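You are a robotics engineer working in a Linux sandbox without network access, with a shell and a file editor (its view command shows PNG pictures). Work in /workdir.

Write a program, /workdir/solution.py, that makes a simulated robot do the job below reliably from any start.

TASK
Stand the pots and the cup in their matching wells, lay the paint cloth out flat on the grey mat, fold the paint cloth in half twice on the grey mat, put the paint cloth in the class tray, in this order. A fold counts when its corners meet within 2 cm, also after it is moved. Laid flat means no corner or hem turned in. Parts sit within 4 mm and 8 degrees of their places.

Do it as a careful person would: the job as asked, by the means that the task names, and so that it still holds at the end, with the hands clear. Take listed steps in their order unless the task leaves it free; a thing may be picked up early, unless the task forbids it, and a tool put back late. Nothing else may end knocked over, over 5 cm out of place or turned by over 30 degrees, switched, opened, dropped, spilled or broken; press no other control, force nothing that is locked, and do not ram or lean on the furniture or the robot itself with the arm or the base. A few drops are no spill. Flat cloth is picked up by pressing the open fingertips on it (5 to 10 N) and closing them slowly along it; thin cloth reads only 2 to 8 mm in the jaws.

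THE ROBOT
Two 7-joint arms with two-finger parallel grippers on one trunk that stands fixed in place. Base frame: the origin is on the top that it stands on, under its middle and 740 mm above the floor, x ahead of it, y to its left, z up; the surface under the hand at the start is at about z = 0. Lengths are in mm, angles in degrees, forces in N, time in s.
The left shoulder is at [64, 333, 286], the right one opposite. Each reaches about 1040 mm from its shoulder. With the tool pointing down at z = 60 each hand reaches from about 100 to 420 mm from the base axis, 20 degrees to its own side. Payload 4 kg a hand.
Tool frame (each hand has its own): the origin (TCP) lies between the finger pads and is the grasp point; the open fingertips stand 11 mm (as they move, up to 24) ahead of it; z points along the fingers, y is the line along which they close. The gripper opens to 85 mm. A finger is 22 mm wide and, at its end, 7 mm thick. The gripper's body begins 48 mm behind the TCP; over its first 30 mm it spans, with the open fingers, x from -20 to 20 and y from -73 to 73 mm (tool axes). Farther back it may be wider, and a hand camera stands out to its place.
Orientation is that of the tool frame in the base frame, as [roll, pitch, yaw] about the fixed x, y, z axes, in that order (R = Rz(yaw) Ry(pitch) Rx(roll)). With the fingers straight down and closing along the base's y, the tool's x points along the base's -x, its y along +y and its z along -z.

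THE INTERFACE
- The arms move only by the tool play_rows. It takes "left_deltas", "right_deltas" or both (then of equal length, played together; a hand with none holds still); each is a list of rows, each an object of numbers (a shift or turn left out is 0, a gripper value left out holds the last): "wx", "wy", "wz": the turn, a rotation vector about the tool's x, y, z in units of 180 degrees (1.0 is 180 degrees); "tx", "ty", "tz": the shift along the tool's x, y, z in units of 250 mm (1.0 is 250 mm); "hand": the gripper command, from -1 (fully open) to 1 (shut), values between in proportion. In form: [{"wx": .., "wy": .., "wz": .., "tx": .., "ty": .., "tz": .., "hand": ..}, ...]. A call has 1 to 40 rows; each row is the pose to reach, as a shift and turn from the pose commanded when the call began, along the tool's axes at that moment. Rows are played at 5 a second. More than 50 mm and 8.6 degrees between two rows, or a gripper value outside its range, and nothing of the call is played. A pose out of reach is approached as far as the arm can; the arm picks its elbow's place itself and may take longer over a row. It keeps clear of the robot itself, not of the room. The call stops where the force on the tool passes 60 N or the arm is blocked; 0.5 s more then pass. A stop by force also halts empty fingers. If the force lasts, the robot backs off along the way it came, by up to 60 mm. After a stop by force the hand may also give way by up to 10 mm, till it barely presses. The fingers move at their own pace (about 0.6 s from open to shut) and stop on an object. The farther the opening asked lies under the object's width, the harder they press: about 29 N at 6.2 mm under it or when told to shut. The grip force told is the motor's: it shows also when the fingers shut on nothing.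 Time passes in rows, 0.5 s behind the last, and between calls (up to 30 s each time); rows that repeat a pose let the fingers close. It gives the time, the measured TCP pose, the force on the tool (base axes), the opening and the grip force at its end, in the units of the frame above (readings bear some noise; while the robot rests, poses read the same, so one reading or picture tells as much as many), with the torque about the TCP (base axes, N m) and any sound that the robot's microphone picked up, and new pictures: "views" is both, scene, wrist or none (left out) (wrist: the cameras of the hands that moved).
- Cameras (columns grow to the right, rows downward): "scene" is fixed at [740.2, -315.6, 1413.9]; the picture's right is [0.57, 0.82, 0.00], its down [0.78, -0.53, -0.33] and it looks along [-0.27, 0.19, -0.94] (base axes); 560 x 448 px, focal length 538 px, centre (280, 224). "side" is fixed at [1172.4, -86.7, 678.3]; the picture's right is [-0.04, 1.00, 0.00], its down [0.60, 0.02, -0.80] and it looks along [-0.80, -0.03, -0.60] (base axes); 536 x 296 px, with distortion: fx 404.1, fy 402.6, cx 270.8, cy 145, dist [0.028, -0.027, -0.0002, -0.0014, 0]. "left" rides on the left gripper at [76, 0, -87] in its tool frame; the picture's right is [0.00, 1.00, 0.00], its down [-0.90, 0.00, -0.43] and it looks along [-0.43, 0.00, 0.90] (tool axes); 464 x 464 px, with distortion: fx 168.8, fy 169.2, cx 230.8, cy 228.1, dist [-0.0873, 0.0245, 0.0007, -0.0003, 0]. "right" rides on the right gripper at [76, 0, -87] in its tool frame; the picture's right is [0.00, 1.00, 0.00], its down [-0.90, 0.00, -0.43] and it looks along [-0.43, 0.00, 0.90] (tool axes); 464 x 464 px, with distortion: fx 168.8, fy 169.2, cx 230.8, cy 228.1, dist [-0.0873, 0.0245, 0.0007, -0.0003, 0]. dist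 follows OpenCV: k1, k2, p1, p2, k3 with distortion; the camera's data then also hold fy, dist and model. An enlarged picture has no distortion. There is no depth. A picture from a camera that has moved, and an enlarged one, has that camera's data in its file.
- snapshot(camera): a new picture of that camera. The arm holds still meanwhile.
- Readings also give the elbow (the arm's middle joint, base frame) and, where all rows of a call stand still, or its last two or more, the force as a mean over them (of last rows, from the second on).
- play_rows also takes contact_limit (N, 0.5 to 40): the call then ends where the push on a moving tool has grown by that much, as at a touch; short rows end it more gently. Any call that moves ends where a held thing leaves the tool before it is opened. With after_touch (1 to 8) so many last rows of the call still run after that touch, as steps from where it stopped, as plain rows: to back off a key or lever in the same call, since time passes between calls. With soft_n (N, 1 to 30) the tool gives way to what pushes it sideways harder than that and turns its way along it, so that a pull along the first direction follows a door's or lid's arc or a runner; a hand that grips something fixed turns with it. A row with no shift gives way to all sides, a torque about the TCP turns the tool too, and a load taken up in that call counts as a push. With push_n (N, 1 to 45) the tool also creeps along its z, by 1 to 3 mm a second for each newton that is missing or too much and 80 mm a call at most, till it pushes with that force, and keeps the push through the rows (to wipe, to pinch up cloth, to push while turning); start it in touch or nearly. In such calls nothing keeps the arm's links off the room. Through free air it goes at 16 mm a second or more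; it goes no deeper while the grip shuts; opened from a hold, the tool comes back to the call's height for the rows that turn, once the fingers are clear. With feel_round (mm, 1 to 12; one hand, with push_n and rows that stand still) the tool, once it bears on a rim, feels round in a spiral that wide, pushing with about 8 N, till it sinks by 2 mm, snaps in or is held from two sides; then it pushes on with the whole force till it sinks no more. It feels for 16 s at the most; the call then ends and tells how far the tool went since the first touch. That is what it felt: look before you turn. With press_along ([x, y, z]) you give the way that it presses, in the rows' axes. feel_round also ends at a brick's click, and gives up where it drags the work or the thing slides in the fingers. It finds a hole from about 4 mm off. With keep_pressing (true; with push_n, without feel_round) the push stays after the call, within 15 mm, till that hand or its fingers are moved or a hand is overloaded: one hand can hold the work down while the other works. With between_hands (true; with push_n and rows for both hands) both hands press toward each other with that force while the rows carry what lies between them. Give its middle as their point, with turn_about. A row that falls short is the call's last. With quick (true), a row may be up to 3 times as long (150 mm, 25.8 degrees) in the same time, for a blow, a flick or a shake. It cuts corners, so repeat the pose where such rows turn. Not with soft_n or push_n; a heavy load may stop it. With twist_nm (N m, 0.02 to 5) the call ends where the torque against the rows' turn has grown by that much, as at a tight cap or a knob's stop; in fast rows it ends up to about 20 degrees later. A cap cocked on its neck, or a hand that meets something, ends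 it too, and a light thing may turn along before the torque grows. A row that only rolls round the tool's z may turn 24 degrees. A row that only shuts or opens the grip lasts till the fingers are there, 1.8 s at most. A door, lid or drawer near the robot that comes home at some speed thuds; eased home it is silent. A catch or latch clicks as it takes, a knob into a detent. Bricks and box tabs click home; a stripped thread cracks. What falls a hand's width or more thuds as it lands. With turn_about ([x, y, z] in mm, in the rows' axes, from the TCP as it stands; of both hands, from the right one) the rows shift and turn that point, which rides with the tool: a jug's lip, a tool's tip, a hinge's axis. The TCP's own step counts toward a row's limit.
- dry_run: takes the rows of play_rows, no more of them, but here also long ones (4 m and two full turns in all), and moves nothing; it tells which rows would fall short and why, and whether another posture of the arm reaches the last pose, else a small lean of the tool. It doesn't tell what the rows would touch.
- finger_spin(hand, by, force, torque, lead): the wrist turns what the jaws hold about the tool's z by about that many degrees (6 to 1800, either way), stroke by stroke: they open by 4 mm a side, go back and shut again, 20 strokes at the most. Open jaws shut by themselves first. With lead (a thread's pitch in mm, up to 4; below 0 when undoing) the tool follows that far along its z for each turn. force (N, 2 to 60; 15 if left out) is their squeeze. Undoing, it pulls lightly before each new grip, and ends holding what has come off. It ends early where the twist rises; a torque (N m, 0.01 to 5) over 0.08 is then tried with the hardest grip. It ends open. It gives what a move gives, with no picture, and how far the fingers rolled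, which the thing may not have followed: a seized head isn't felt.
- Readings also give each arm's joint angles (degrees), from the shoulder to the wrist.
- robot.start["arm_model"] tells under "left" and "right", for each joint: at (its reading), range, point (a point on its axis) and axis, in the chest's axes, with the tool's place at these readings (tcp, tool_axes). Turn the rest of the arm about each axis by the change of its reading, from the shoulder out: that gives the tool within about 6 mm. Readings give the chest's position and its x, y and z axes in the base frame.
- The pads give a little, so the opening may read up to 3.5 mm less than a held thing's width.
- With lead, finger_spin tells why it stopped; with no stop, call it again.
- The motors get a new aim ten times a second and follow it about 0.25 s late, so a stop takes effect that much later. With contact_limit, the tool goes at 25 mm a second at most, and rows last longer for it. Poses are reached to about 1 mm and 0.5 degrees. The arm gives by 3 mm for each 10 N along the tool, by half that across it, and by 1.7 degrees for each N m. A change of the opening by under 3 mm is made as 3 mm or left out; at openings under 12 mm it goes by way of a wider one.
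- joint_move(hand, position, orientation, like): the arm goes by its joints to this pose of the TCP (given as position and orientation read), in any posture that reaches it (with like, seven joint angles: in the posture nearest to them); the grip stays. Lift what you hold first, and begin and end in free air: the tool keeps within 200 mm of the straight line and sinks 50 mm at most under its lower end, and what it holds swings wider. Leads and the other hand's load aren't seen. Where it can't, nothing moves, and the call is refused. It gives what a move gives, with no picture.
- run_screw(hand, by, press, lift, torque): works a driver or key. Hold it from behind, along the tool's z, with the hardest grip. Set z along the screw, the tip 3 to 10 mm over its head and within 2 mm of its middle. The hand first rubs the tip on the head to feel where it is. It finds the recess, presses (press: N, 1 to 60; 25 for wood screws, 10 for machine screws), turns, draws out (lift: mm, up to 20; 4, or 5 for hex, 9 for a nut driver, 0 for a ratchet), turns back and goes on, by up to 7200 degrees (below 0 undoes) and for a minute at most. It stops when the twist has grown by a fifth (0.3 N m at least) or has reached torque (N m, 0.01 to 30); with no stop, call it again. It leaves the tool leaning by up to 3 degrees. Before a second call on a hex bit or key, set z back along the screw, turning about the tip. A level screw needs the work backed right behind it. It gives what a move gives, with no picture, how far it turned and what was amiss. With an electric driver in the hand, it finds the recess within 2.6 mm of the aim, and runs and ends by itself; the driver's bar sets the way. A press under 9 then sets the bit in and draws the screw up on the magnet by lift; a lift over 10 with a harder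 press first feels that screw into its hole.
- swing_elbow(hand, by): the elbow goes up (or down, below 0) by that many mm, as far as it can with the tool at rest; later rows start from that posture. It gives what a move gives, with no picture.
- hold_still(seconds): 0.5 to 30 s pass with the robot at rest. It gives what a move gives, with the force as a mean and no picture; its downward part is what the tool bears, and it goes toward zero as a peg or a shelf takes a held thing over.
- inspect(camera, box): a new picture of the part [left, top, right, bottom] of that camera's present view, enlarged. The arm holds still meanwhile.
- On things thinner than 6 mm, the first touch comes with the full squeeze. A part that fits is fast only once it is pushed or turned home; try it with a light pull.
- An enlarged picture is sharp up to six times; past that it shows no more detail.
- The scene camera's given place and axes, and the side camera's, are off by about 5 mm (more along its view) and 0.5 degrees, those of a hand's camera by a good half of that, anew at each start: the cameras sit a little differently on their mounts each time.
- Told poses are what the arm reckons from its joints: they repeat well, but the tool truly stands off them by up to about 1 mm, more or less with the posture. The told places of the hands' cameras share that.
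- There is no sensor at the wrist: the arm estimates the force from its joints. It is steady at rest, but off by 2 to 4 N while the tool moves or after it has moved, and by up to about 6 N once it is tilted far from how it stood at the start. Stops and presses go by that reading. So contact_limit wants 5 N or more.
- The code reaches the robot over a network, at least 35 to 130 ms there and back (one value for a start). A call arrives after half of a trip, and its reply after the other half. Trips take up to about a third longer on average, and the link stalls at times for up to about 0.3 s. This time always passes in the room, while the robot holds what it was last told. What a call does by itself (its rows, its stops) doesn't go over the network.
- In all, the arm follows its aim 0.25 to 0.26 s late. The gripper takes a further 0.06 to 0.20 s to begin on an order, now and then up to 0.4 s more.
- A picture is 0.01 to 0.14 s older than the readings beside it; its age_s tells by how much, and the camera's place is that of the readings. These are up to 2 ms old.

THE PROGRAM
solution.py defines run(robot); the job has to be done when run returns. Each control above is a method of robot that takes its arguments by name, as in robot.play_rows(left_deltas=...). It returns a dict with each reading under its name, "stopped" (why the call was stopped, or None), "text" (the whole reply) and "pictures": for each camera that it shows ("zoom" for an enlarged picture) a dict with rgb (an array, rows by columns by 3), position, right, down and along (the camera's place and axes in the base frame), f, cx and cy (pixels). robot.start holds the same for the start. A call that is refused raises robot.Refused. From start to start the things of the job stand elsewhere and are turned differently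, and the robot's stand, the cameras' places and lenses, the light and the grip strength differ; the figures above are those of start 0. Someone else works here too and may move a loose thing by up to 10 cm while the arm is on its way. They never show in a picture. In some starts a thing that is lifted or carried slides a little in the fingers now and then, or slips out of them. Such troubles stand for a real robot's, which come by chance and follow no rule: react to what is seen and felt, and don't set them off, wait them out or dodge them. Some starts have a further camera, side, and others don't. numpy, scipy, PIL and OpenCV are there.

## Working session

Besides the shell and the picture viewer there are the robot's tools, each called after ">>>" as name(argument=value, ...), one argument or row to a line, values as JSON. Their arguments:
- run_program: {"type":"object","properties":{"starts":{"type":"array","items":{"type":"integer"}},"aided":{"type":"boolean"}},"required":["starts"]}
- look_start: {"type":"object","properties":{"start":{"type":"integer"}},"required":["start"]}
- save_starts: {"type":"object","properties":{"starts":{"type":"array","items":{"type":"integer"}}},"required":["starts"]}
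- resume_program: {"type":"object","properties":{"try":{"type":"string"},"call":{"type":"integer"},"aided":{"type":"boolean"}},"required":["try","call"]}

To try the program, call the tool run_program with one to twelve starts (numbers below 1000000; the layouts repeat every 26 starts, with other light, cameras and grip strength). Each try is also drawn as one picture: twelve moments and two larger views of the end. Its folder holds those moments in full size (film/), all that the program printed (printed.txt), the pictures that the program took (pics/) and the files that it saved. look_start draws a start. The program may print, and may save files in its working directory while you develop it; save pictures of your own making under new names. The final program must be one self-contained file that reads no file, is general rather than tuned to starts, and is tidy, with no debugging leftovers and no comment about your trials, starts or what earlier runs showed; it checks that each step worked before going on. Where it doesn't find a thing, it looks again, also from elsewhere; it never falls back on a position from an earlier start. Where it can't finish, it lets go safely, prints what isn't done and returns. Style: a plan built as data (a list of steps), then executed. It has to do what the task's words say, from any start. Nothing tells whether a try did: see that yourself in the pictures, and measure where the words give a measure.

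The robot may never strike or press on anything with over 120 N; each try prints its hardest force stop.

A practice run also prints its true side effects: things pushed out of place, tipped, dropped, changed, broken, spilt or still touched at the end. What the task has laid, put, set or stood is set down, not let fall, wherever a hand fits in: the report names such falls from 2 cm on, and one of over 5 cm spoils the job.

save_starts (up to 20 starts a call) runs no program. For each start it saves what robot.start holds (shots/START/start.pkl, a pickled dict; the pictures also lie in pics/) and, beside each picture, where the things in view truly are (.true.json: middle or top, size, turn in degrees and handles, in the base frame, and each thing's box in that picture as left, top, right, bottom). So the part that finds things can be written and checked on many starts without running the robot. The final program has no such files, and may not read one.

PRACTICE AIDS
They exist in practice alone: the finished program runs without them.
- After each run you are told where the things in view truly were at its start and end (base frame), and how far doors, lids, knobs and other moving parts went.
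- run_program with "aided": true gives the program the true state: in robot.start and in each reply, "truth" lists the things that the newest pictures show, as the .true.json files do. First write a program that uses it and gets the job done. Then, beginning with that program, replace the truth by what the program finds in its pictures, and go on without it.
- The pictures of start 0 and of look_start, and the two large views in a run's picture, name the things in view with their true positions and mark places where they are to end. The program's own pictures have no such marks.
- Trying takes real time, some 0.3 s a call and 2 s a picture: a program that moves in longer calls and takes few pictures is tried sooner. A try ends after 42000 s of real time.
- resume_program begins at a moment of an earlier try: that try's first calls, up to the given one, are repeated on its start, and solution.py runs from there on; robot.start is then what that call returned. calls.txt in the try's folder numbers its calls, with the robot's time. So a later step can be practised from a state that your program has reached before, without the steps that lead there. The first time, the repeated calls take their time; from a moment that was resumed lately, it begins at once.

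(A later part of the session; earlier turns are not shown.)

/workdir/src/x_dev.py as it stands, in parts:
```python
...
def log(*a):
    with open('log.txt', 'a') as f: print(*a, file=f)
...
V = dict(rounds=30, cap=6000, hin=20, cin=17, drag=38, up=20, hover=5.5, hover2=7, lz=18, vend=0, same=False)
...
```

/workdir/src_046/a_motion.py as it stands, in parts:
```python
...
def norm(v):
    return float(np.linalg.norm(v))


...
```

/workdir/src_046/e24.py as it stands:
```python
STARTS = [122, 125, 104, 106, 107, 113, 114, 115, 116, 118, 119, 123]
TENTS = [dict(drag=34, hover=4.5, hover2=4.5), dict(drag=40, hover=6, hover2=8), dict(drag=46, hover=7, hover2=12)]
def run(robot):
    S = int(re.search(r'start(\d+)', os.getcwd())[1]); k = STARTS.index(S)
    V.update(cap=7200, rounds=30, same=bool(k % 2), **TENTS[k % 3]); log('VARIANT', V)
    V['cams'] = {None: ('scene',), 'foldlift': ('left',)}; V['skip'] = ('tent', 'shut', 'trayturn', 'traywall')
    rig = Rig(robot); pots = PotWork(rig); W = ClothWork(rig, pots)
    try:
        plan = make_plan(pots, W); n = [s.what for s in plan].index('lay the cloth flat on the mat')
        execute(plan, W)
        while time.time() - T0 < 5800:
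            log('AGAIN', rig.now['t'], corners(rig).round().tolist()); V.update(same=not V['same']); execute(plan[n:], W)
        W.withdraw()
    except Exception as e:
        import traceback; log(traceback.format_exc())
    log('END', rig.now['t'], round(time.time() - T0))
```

View /workdir/v/a.png

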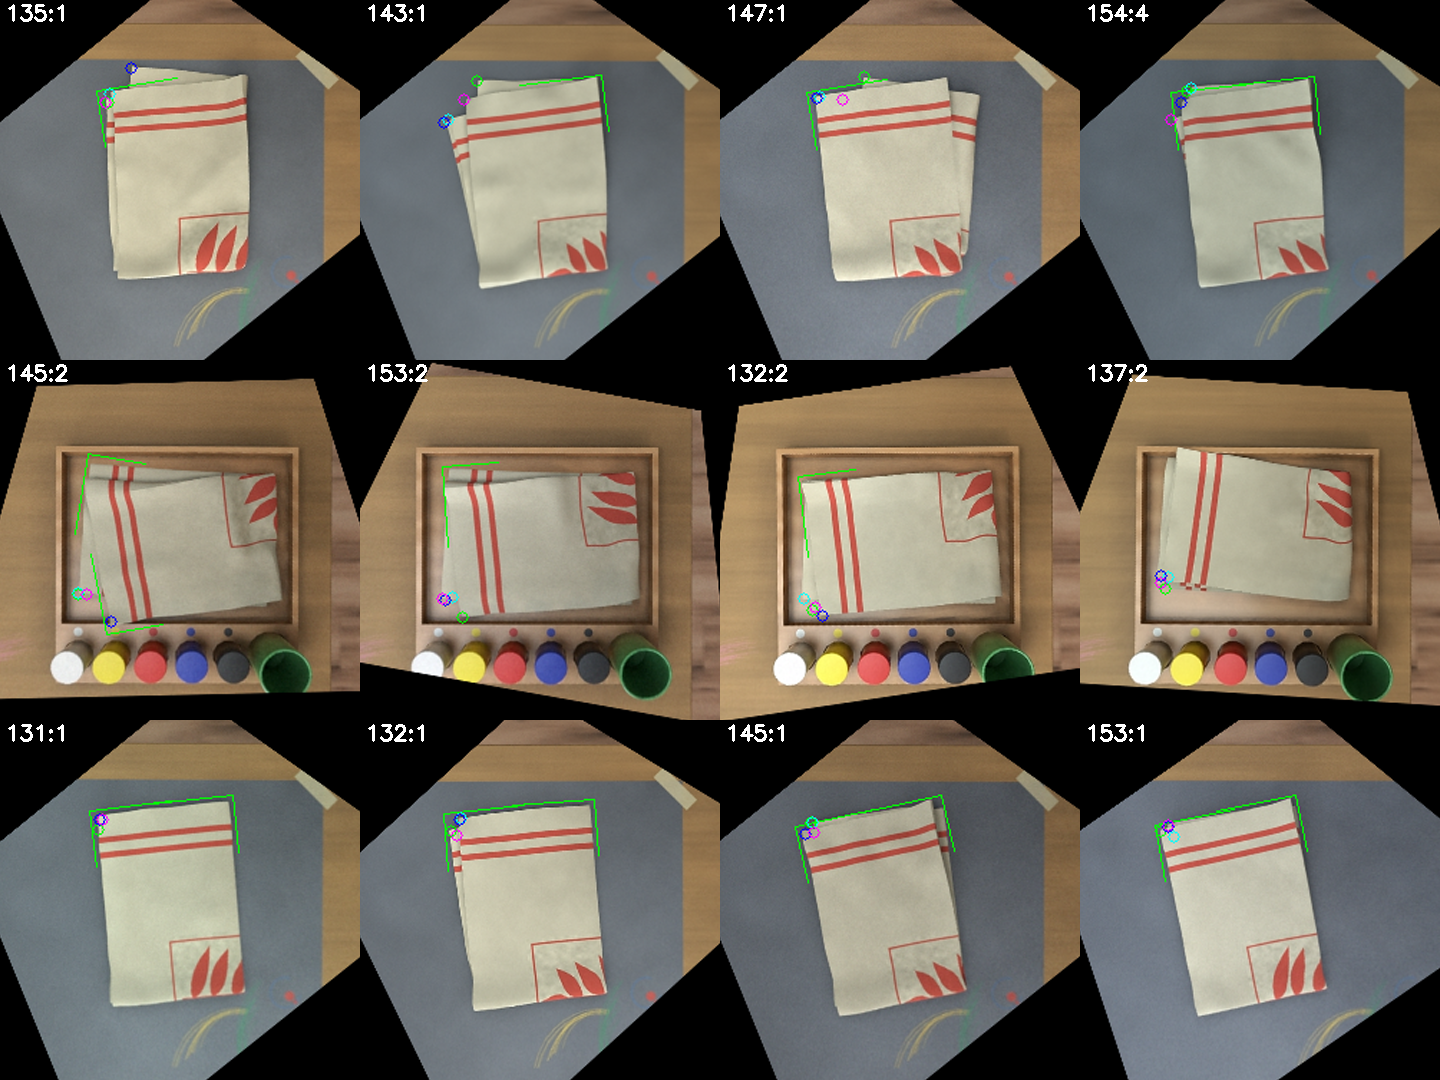

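```bash
cd /workdir; cat > t31.py <<'E'
import sys,re,glob,numpy as np
for f in sorted(glob.glob(f'runs/{sys.argv[1]}_*/log.txt')):
    s=f.split('start')[1][:-8]; second=False
    for l in open(f):
        if l.startswith('VARIANT'): V=eval(l[8:])
        if l.startswith('HEM'):
            second=True; C=np.array(eval(l.split('true')[1])); ends=np.array(eval(l[4:].split('true')[0]))
            # name corners: by y side, and top/bottom unknown -> keep order
            print(s,V['drag'],V['cin'],V['same'],'ends',ends.round().astype(int).tolist(),'C',C[:,:2].round().astype(int).tolist())
        m=re.match(r"(PIC \d+ (\w+)|SIGHT \d+ \w+) \S+ \('(.*?)'",l)
        if m and second:
            C=np.array(eval(m[3])); tag=m[2] or 'sight'
            d=max(np.linalg.norm(a-b) for a in C for b in C)
            if len(sys.argv)<3 or tag in sys.argv[2]: print('      %-9s'%tag,C.mean(0).round().astype(int).tolist(),str((C-C.mean(0)).round().astype(int).tolist()).replace(' ',''),round(d))
        if l.startswith(('SETBACK','DONE put')): second=False
E
python3 t31.py 047
```

```text
131 40 15 True ends [[381, 126], [520, 127]] C [[512, 325], [512, -70], [511, -70], [510, 325]]
      foldhang  [729, 135, 42] [[-13,1,4],[7,-4,0],[7,3,-2],[-1,1,-2]] 21
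      foldlaid  [616, 135, 5] [[-8,2,-3],[3,1,4],[3,0,3],[2,-3,-4]] 13
      sight     [616, 135, 5] [[-8,2,-3],[3,1,4],[3,0,3],[2,-3,-4]] 13
      traylift  [612, 135, 5] [[-8,2,-4],[2,1,4],[3,1,3],[2,-3,-4]] 13
      trayin    [461, -214, 10] [[-2,-6,-4],[0,2,4],[-1,2,2],[3,2,-4]] 11
      sight     [461, -214, 10] [[-2,-5,-4],[0,2,4],[-1,2,2],[3,2,-4]] 11
131 40 20 False ends [[384, 127], [523, 126]] C [[517, 324], [517, -66], [515, -72], [516, 320]]
      foldhang  [724, 130, 44] [[-16,2,6],[8,4,6],[10,-4,-6],[-2,-2,-6]] 28
      foldlaid  [613, 141, 3] [[-10,5,-2],[0,1,3],[4,-2,2],[5,-5,-2]] 18
      sight     [613, 141, 3] [[-10,5,-2],[0,1,3],[4,-2,2],[5,-5,-2]] 18
      traylift  [604, 131, 3] [[-10,6,-2],[0,1,3],[4,-2,2],[5,-5,-2]] 19
      trayin    [473, -214, 10] [[-7,-6,-2],[0,0,2],[2,2,2],[4,3,-2]] 14
      sight     [472, -215, 9] [[-6,-6,-2],[0,0,3],[2,2,2],[4,4,-2]] 15
132 46 15 False ends [[385, 176], [523, 180]] C [[513, 376], [522, -17], [522, -18], [516, 372]]
      foldhang  [741, 173, 34] [[-1,7,-2],[-2,-2,-4],[8,-6,-1],[-4,1,8]] 17
      foldlaid  [612, 189, 4] [[-5,7,1],[8,-4,-1],[7,-3,1],[-10,0,-2]] 18
      sight     [612, 189, 4] [[-5,7,1],[8,-4,-1],[7,-3,1],[-10,0,-2]] 18
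      traylift  [601, 192, 4] [[0,4,0],[11,-6,0],[-5,4,3],[-5,-2,-2]] 19
      trayin    [453, -172, 10] [[-3,1,0],[9,10,0],[-8,-9,2],[2,-2,-2]] 26
      sight     [453, -172, 10] [[-3,1,0],[9,10,0],[-8,-9,2],[1,-2,-2]] 26
135 34 15 True ends [[379, 124], [517, 123]] C [[510, 325], [514, -70], [511, -75], [510, 321]]
      foldhang  [732, 109, 28] [[-3,9,10],[7,3,8],[-8,-24,-24],[5,12,6]] 49
      foldlaid  [626, 121, 4] [[-12,6,-1],[-2,4,1],[24,-18,0],[-10,9,1]] 44
      sight     [627, 121, 4] [[-12,6,-2],[-2,4,0],[24,-18,0],[-11,9,0]] 44
137 40 15 False ends [[388, 91], [526, 89]] C [[528, 283], [529, -104], [529, -109], [528, 279]]
      foldhang  [728, 76, 36] [[-16,6,4],[16,0,6],[6,-2,-6],[-4,-4,-4]] 33
      foldlaid  [609, 90, 4] [[-7,5,-4],[2,-1,6],[3,-2,0],[3,-2,-2]] 14
      sight     [609, 90, 4] [[-7,5,-4],[2,-1,6],[3,-2,0],[3,-1,-2]] 14
      traylift  [600, 82, 7] [[-6,8,-6],[-4,-4,5],[4,-4,1],[4,0,0]] 17
      trayin    [476, -260, 13] [[-8,-2,-6],[4,-5,5],[6,3,1],[-2,3,-1]] 16
      sight     [476, -260, 13] [[-7,-2,-6],[4,-5,5],[6,3,1],[-2,3,-1]] 16
137 40 15 False ends [[379, 82], [517, 81]] C [[517, 278], [516, -118], [517, -116], [518, 271]]
138 46 15 True ends [[373, 123], [513, 125]] C [[510, 325], [515, -72], [512, -72], [505, 326]]
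      foldhang  [724, 122, 35] [[-12,5,5],[13,2,1],[0,-4,-4],[0,-2,-3]] 25
      foldlaid  [616, 134, 2] [[-10,6,-2],[4,0,4],[3,0,0],[4,-4,-2]] 17
      sight     [616, 134, 2] [[-10,6,-2],[4,0,4],[3,0,0],[4,-4,-2]] 17
      traylift  [609, 134, 3] [[-10,6,-2],[2,0,4],[3,0,-1],[4,-4,-2]] 17
      trayin    [452, -216, 9] [[-5,-7,-2],[0,2,4],[1,3,0],[4,3,-2]] 13
      sight     [452, -216, 9] [[-5,-7,-2],[0,2,4],[1,3,0],[4,3,-2]] 13
143 34 20 False ends [[385, 127], [524, 130]] C [[521, -66], [514, 326], [517, 326], [524, -63]]
      foldhang  [737, 114, 38] [[-3,-8,-18],[-6,-4,5],[1,8,9],[8,6,4]] 32
      foldlaid  [612, 137, 2] [[26,-19,1],[-14,10,0],[-18,15,-1],[6,-6,-1]] 56
      sight     [612, 137, 2] [[26,-19,1],[-14,10,0],[-18,15,-1],[6,-6,-1]] 56
145 40 20 True ends [[378, 127], [517, 126]] C [[509, 329], [509, -68], [508, -69], [514, 323]]
      foldhang  [748, 132, 42] [[0,1,-8],[0,-7,-8],[10,8,10],[-8,-2,7]] 25
      foldlaid  [610, 145, 6] [[6,-1,-2],[6,-2,-2],[-6,7,10],[-6,-4,-6]] 19
      sight     [610, 145, 7] [[6,-1,-3],[5,-2,-2],[-7,6,10],[-5,-4,-6]] 20
      traylift  [597, 148, 8] [[12,-3,-2],[11,-4,0],[-22,12,8],[0,-6,-6]] 39
      trayin    [457, -221, 14] [[6,11,-2],[8,11,0],[-22,-23,8],[7,2,-6]] 46
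      sight     [457, -221, 14] [[6,11,-2],[8,11,0],[-22,-23,8],[7,2,-6]] 46
147 46 20 False ends [[385, 128], [523, 124]] C [[520, 322], [514, -72], [515, -73], [522, 318]]
      foldhang  [733, 110, 33] [[-4,-30,-21],[4,14,6],[11,20,11],[-10,-4,3]] 62
      foldlaid  [625, 119, 1] [[17,-30,0],[-4,18,0],[-5,21,1],[-7,-8,0]] 56
      sight     [625, 119, 2] [[17,-30,0],[-4,17,0],[-5,20,2],[-7,-8,0]] 55
150 34 20 True ends [[378, 125], [517, 125]] C [[510, 325], [510, -70], [509, -71], [511, 326]]
      foldhang  [720, 104, 26] [[-12,3,2],[10,-7,2],[6,-3,-4],[-3,6,0]] 24
      foldlaid  [632, 118, 2] [[-7,4,-1],[3,-2,2],[3,-2,0],[0,2,-1]] 12
      sight     [632, 118, 2] [[-7,4,-1],[3,-2,2],[3,-2,0],[0,2,-1]] 12
      traylift  [622, 114, 4] [[-3,4,-2],[-6,-4,4],[6,-4,0],[4,2,-2]] 13
      trayin    [455, -220, 9] [[-4,-2,-2],[3,-7,4],[4,6,0],[-3,4,-1]] 14
      sight     [455, -220, 9] [[-4,-2,-2],[3,-6,4],[4,6,0],[-3,4,-1]] 13
153 40 20 False ends [[383, 30], [522, 30]] C [[524, -167], [517, 226], [513, 228], [521, -166]]
      foldhang  [740, 78, 42] [[5,9,8],[-6,-1,6],[-7,-4,-6],[8,-5,-8]] 23
      foldlaid  [607, 96, 2] [[-1,7,3],[-7,-6,-1],[4,0,-1],[5,0,0]] 15
      sight     [608, 96, 2] [[-2,7,3],[-8,-6,-1],[4,0,-1],[6,0,0]] 15
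      traylift  [595, 98, 1] [[-14,12,0],[-3,-8,0],[8,-2,0],[9,-2,1]] 27
      trayin    [456, -320, 8] [[-16,-13,-1],[7,-2,-1],[3,6,0],[5,8,1]] 30
      sight     [456, -320, 8] [[-15,-13,-1],[7,-2,-1],[3,6,0],[5,8,1]] 29
154 34 15 False ends [[388, 124], [527, 130]] C [[517, 326], [528, -63], [524, -66], [513, 324]]
      foldhang  [671, 138, 43] [[-8,0,1],[6,0,3],[2,2,-2],[1,-2,-3]] 14
      foldlaid  [565, 140, 2] [[-5,3,-1],[1,1,2],[2,1,0],[1,-4,-1]] 9
      sight     [565, 140, 2] [[-5,3,-1],[1,1,2],[2,1,0],[1,-4,-1]] 9
      traylift  [553, 135, 2] [[-3,3,-1],[-3,0,3],[3,0,0],[2,-3,-1]] 8
      trayin    [404, -224, 9] [[-3,-2,-2],[-1,-3,2],[0,3,0],[3,2,-1]] 7
      sight     [404, -224, 9] [[-3,-2,-2],[-1,-3,2],[0,3,0],[3,2,-1]] 7
154 34 20 True ends [[379, 128], [517, 129]] C [[507, 328], [510, -68], [511, -67], [512, 326]]
      foldhang  [683, 127, 37] [[-1,-5,-10],[9,-7,-10],[7,9,11],[-14,4,10]] 32
      foldlaid  [567, 132, 2] [[10,-4,0],[13,-8,0],[-2,2,0],[-20,12,0]] 39
      sight     [567, 132, 2] [[10,-4,-1],[13,-8,0],[-2,2,1],[-20,12,-1]] 39
155 46 20 True ends [[377, 82], [516, 83]] C [[510, 278], [512, -118], [507, -118], [507, 275]]
      foldhang  [668, 90, 40] [[-7,4,4],[11,6,0],[0,-4,-3],[-3,-5,-2]] 19
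      foldlaid  [560, 99, 5] [[-9,4,-4],[7,-1,7],[5,-3,0],[-4,0,-3]] 20
      sight     [560, 99, 5] [[-8,4,-4],[7,-1,7],[5,-3,0],[-4,0,-3]] 19
      traylift  [551, 97, 5] [[-7,4,-4],[6,-1,8],[5,-4,0],[-3,0,-3]] 18
      trayin    [410, -264, 12] [[-5,-5,-4],[2,5,8],[3,2,0],[-1,-2,-4]] 17
      sight     [410, -264, 12] [[-5,-5,-4],[2,5,8],[3,2,0],[-1,-2,-4]] 17
```

```bash
cd /workdir; cat > t32.py <<'E'
import sys,re,glob,cv2,numpy as np
run,cols,size=sys.argv[1],int(sys.argv[2]),int(sys.argv[3]); ims=[]
for a in sys.argv[4:]:
    s,tag,k=a.split(':'); f=sorted(glob.glob(f'runs/{run}_start{s}/x*_{tag}*.png'))[int(k)]
    im=cv2.resize(cv2.imread(f),(size,size),interpolation=cv2.INTER_CUBIC); cv2.putText(im,a,(5,20),0,0.6,(0,255,255),2); ims.append(im)
while len(ims)%cols: ims.append(ims[0]*0)
cv2.imwrite('v/a.png',np.vstack([np.hstack(ims[i:i+cols]) for i in range(0,len(ims),cols)]))
E
python3 t32.py 047 4 360 135:foldhang:1 143:foldhang:1 147:foldhang:1 154:foldhang:3 131:foldhang:1 154:foldhang:1 150:foldhang:1 155:foldhang:1 145:traylift:0 153:traylift:0 132:traylift:0 131:traylift:0
```

```text
(no output)
```

View /workdir/v/a.png

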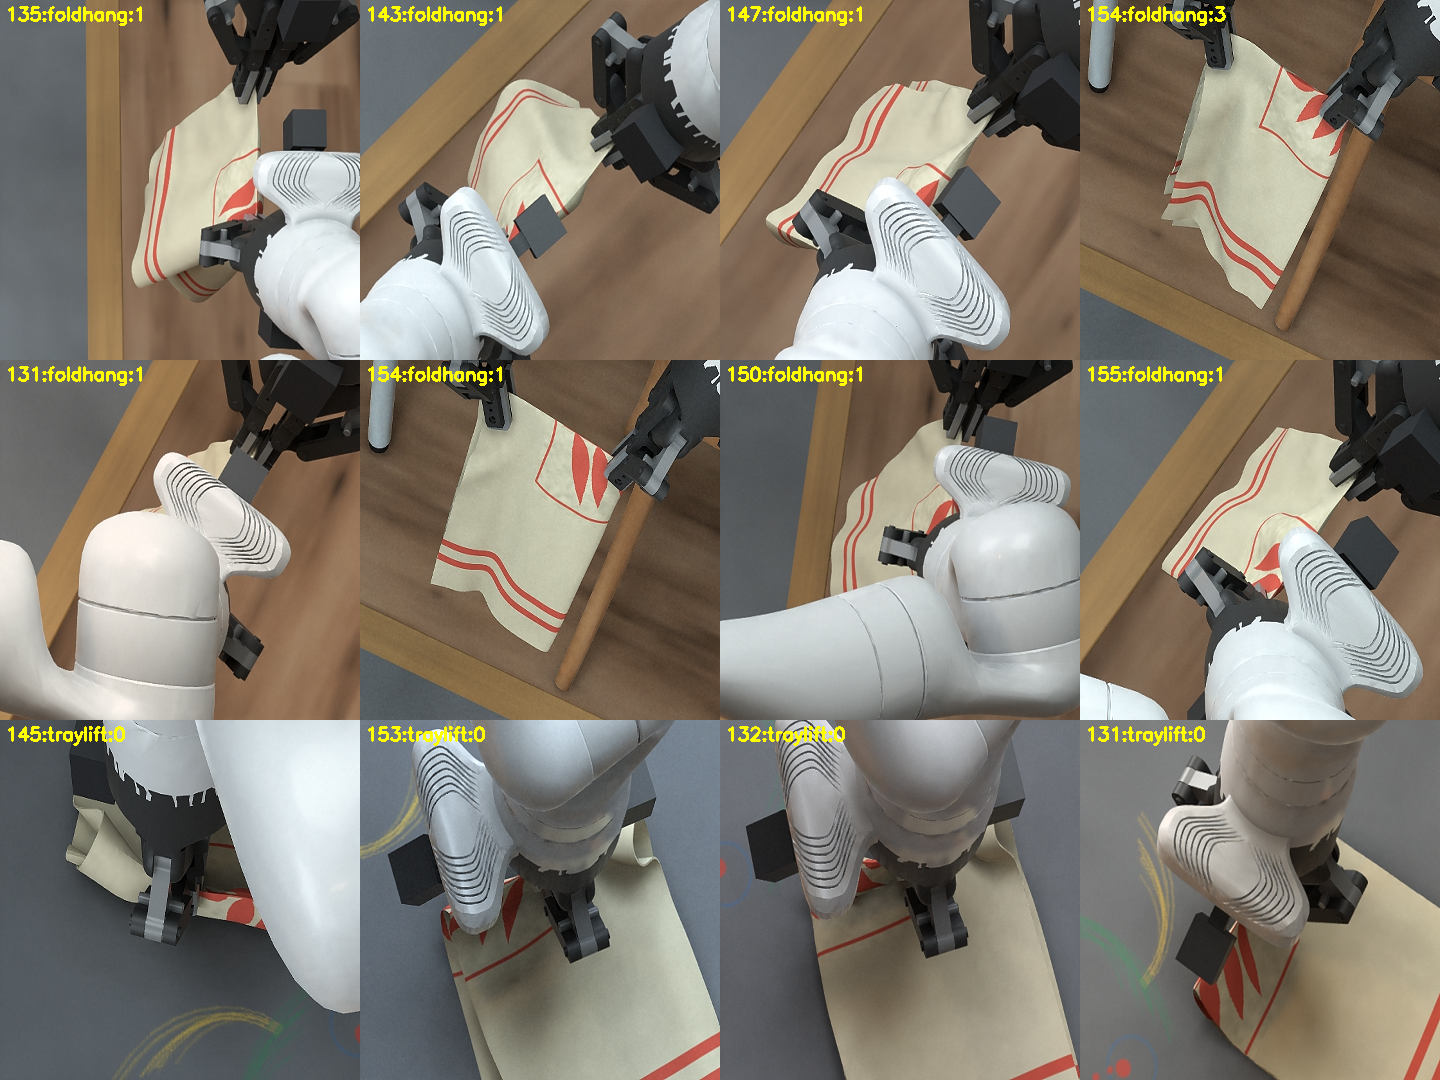

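```bash
cd /workdir; python3 - <<'E'
import re,glob
for f in sorted(glob.glob('runs/047_*/log.txt')):
    s=f.split('start')[1][:-8]; mode=None
    for l in open(f):
        if l.startswith('VARIANT'): V=eval(l[8:])
        if l.startswith('HEM'): mode='f'; out=[s,V['drag'],V['cin']]
        if l.startswith('TRAYPATH'): mode='t'; out=['     tray']
        if mode and l.startswith('     .'):
            d={h:(eval(p),eval(F),g) for h,p,F,g in re.findall(r' ([lr]):(\[.*?\]) F(\[.*?\]) g(\S+)',l)}
            if mode=='f': out.append('/'.join(d[h][2] for h in 'rl' if h in d and float(d[h][2])<20))
            elif 'r' in d and len(out)<6: out.append(f"{[round(x) for x in d['r'][0]]}F{d['r'][1]}g{d['r'][2]}".replace(' ',''))
        if mode and l.startswith('FOLDED'): print(*[o for o in out if o],'=>',l.split(',')[-1].strip()); mode=None
E
```

```text
131 40 15 3.5 3.5 5.9 3.5/5.9 3.5/5.5 3.5/5.5 => 11)
     tray [434,54,72]F[0,0,1]g49.9 [434,53,25]F[0,2,2]g50.4 [454,55,27]F[-3,2,7]g6.4 [449,54,50]F[2,0,-1]g4.8 [472,-60,78]F[0,2,0]g4.8 => 9)
131 40 20 4.8 4.4 4.4 4.4/4.4 4.4/4.4 4.4/4.4 => 18)
     tray [433,50,74]F[2,0,-1]g50.4 [433,49,25]F[2,0,4]g50.4 [454,54,30]F[-1,0,7]g7.7 [448,52,49]F[2,0,-2]g4.0 [470,-62,79]F[0,-1,-1]g4.0 => 15)
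132 46 15 4.4 4.4 6.0 4.4/6.0 4.4/4.8 4.4/4.8 => 18)
     tray [433,103,75]F[0,-1,2]g50.4 [432,102,24]F[0,-2,6]g50.4 [454,104,27]F[-2,-1,5]g4.4 [447,104,48]F[0,-1,0]g4.0 [460,-10,79]F[-1,1,1]g4.0 => 25)
135 34 15 2.0 2.0 4.0 2.0/3.6 1.6/3.6 1.6/3.6 => 44)
137 40 15 2.0 2.0 5.6 2.0/5.6 2.0/5.2 2.0/4.3 => 12)
     tray [420,12,73]F[-1,0,0]g50.0 [423,12,23]F[-1,-1,2]g50.0 [443,14,28]F[-1,0,8]g4.1 [437,13,49]F[0,-2,0]g3.6 [461,-102,80]F[0,0,-2]g3.6 => 14)
138 46 15 3.2 3.2 6.4 3.2/6.4 3.2/6.0 3.2/6.0 => 17)
     tray [427,49,72]F[2,0,1]g50.4 [429,50,24]F[2,0,1]g50.4 [449,53,26]F[0,0,6]g4.4 [444,52,50]F[2,-1,0]g4.0 [466,-63,79]F[2,-1,1]g4.0 => 13)
143 34 20 5.2 5.2 4.4 5.2/4.4 4.7/4.4 4.7/4.4 => 56)
145 40 20 5.7 3.6 5.7 3.6/5.2 3.6/5.2 3.6/5.7 => 15)
     tray [429,49,74]F[1,-1,2]g50.4 [430,49,24]F[2,-1,5]g50.4 [450,54,29]F[1,-2,8]g6.1 [445,52,48]F[1,-2,1]g3.6 [468,-62,79]F[0,0,0]g3.6 => 45)
147 46 20 4.8 4.8 4.8 4.8/4.8 4.8/4.4 4.8/4.8 => 55)
150 34 20 5.2 5.2 5.2 5.2/5.2 4.8/4.8 4.8/5.2 => 12)
     tray [441,49,71]F[1,2,1]g50.1 [439,50,24]F[2,2,2]g50.1 [460,51,27]F[-1,2,5]g4.4 [454,50,50]F[0,2,0]g4.0 [448,-66,78]F[-1,1,1]g4.0 => 12)
153 40 20 5.2 5.2 4.8 5.2/4.8 4.8/4.8 4.8/4.8 => 14)
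     tray [429,-2,74]F[-1,0,1]g50.0 [432,-2,24]F[-1,0,4]g50.0 [453,2,28]F[-5,-1,7]g8.4 [447,1,48]F[-2,0,1]g3.6 [490,-112,80]F[0,1,0]g3.6 => 29)
154 34 15 4.5 4.5 6.0 4.5/6.0 3.9/6.0 4.5/6.0 => 9)
     tray [382,54,73]F[0,0,0]g50.4 [385,52,24]F[-1,-1,5]g50.4 [405,56,30]F[-3,2,10]g5.7 [400,54,49]F[-1,1,-1]g4.5 [412,-59,78]F[-1,1,0]g3.9 => 7)
154 34 20 4.8 4.8 3.6 4.8/3.6 4.5/3.6 4.5/3.6 => 39)
155 46 20 4.0 4.0 4.4 4.0/4.4 4.0/4.4 4.0/4.4 => 16)
     tray [380,12,72]F[0,1,0]g50.0 [382,11,24]F[-1,-1,2]g50.0 [402,15,27]F[-2,-1,6]g6.1 [397,12,50]F[-1,-1,0]g4.0 [418,-100,79]F[-2,0,0]g4.0 => 12)
```

```bash
cd /workdir && ls && wc -l src/*.py && cat build.sh && cat src/h_plan.py && cat src/e24.py
```

```text
build.sh
cd.py
cl.sh
corners.py
dev.py
ex.sh
fake.py
hg.py
l.sh
lg.py
looks.py
mont.py
mt.py
pics
pin.py
runs
sh.sh
shots
sights.py
solution.py
src
src_035
src_044
src_046
st.py
st2.py
start0
sum.sh
t1.py
t10.py
t11.py
t12.py
t13.py
t14.py
t15.py
t16.py
t17.py
t18.py
t19.py
t2.py
t20.py
t21.py
t22.py
t23.py
t24.py
t25.py
t26.py
t27.py
t28.py
t29.py
t3.py
t30.py
t31.py
t32.py
t4.py
t5.py
t6.py
t7.py
t8.py
t9.py
tile.py
tray_pics.json
v
xr.sh
   263 src/a_motion.py
   121 src/b_camera.py
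   255 src/c_rigid.py
   462 src/d_pots.py
    18 src/e1.py
    46 src/e10.py
   135 src/e11.py
    19 src/e12.py
    36 src/e13.py
    73 src/e14.py
    19 src/e15.py
    26 src/e16.py
    18 src/e17.py
    69 src/e18.py
    15 src/e19.py
    14 src/e2.py
    71 src/e20.py
   119 src/e20f.py
    68 src/e21.py
    12 src/e22.py
    15 src/e23.py
    16 src/e24.py
    74 src/e24f.py
    15 src/e3.py
     8 src/e4.py
   102 src/e5.py
    68 src/e6.py
   105 src/e7.py
    79 src/e8.py
   130 src/e9.py
   222 src/f_sight.py
   314 src/g_hands.py
   480 src/g_work.py
    58 src/h_plan.py
    61 src/x_base.py
    48 src/x_dev.py
    48 src/x_exp.py
    63 src/x_lab.py
  3765 total
#!/bin/sh
cd /workdir/src && cat a_motion.py b_camera.py c_rigid.py d_pots.py $(ls f_*.py g_*.py 2>/dev/null) x_dev.py $([ $1 = h_plan ] || echo x_exp.py) $1.py > ../solution.py && cd .. && python3 -c "import solution"


Step = collections.namedtuple("Step", "what do check builds_on_last", defaults=(None, False))
SETBACKS = 8


def make_plan(pots, cloth):
    """The job's steps. One with no check of its own goes on till it sees that it is done."""
    return [Step("find the tray and its wells", pots.find_wells),
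            *[Step(f"stand the {vessel.name} in its well", functools.partial(pots.stand, vessel)) for vessel in VESSELS],
            Step("find the grey mat", cloth.find_mat),
            Step("lay the cloth flat on the mat", cloth.lay_flat),
            Step("fold the cloth once", cloth.fold_once, cloth.is_folded_once, True),
            Step("fold the cloth a second time", cloth.fold_twice, cloth.is_folded_twice, True),
            Step("put the cloth in the tray", cloth.put_in_tray, cloth.is_in_tray, True),
            Step("see that the pots and the cup still stand in their wells", pots.restand)]


def worked(step, cloth):
    try:
        step.do()
        return step.check is None or step.check()
    except Mishap as mishap:
        log("MISHAP", mishap)  #D
        cloth.let_go()
        return False


def execute(plan, cloth):
    """Does the steps in turn. After a setback it goes back to the last step whose result still holds."""
    index = setbacks = 0
    try:
        while index < len(plan):
            if worked(plan[index], cloth):
                log("DONE", plan[index].what, cloth.rig.now["t"])  #D
                index += 1
                continue
            setbacks += 1
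            log("SETBACK", plan[index].what, cloth.rig.now["t"])  #D
            if setbacks > SETBACKS:
                raise Trouble("too many setbacks")
            while plan[index].builds_on_last and not (plan[index - 1].check and plan[index - 1].check()):
                index -= 1
    except (Trouble, Mishap) as trouble:
        print(f"Stopped: {trouble}. Not done:", "; ".join(step.what for step in plan[index:]))
        log("TROUBLE", trouble)  #D


def run(robot):
    rig = Rig(robot)
    pots = PotWork(rig)
    cloth = ClothWork(rig, pots)
    try:  #D
        execute(make_plan(pots, cloth), cloth)
    except Exception:  #D
        import traceback; log(traceback.format_exc())  #D
    cloth.withdraw()
    log("END", rig.now["t"], round(time.time() - T0))  #D
STARTS = [154, 131, 132, 135, 137, 138, 143, 145, 147, 150, 153, 155]
TENTS = [dict(drag=34, hover=4.5, hover2=4.5), dict(drag=40, hover=6, hover2=8), dict(drag=46, hover=7, hover2=12)]
def run(robot):
    S = int(re.search(r'start(\d+)', os.getcwd())[1]); k = STARTS.index(S)
    V.update(cap=7400, rounds=40, same=bool(k % 2), cin=(15, 20)[k // 6], **TENTS[k % 3]); log('VARIANT', V)
    V['cams'] = {None: ('scene',)}; V['skip'] = ('tent', 'shut', 'trayturn', 'traywall', 'foldlift')
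    rig = Rig(robot); pots = PotWork(rig); W = ClothWork(rig, pots)
    try:
        plan = make_plan(pots, W); n = [s.what for s in plan].index('lay the cloth flat on the mat')
        execute(plan, W)
        while time.time() - T0 < 5600:
            log('AGAIN', rig.now['t']); V.update(same=not V['same'], cin=35 - V['cin']); log('VARIANT', V); execute(plan[n:], W)
        W.withdraw()
    except Exception as e:
        import traceback; log(traceback.format_exc())
    log('END', rig.now['t'], round(time.time() - T0))
```

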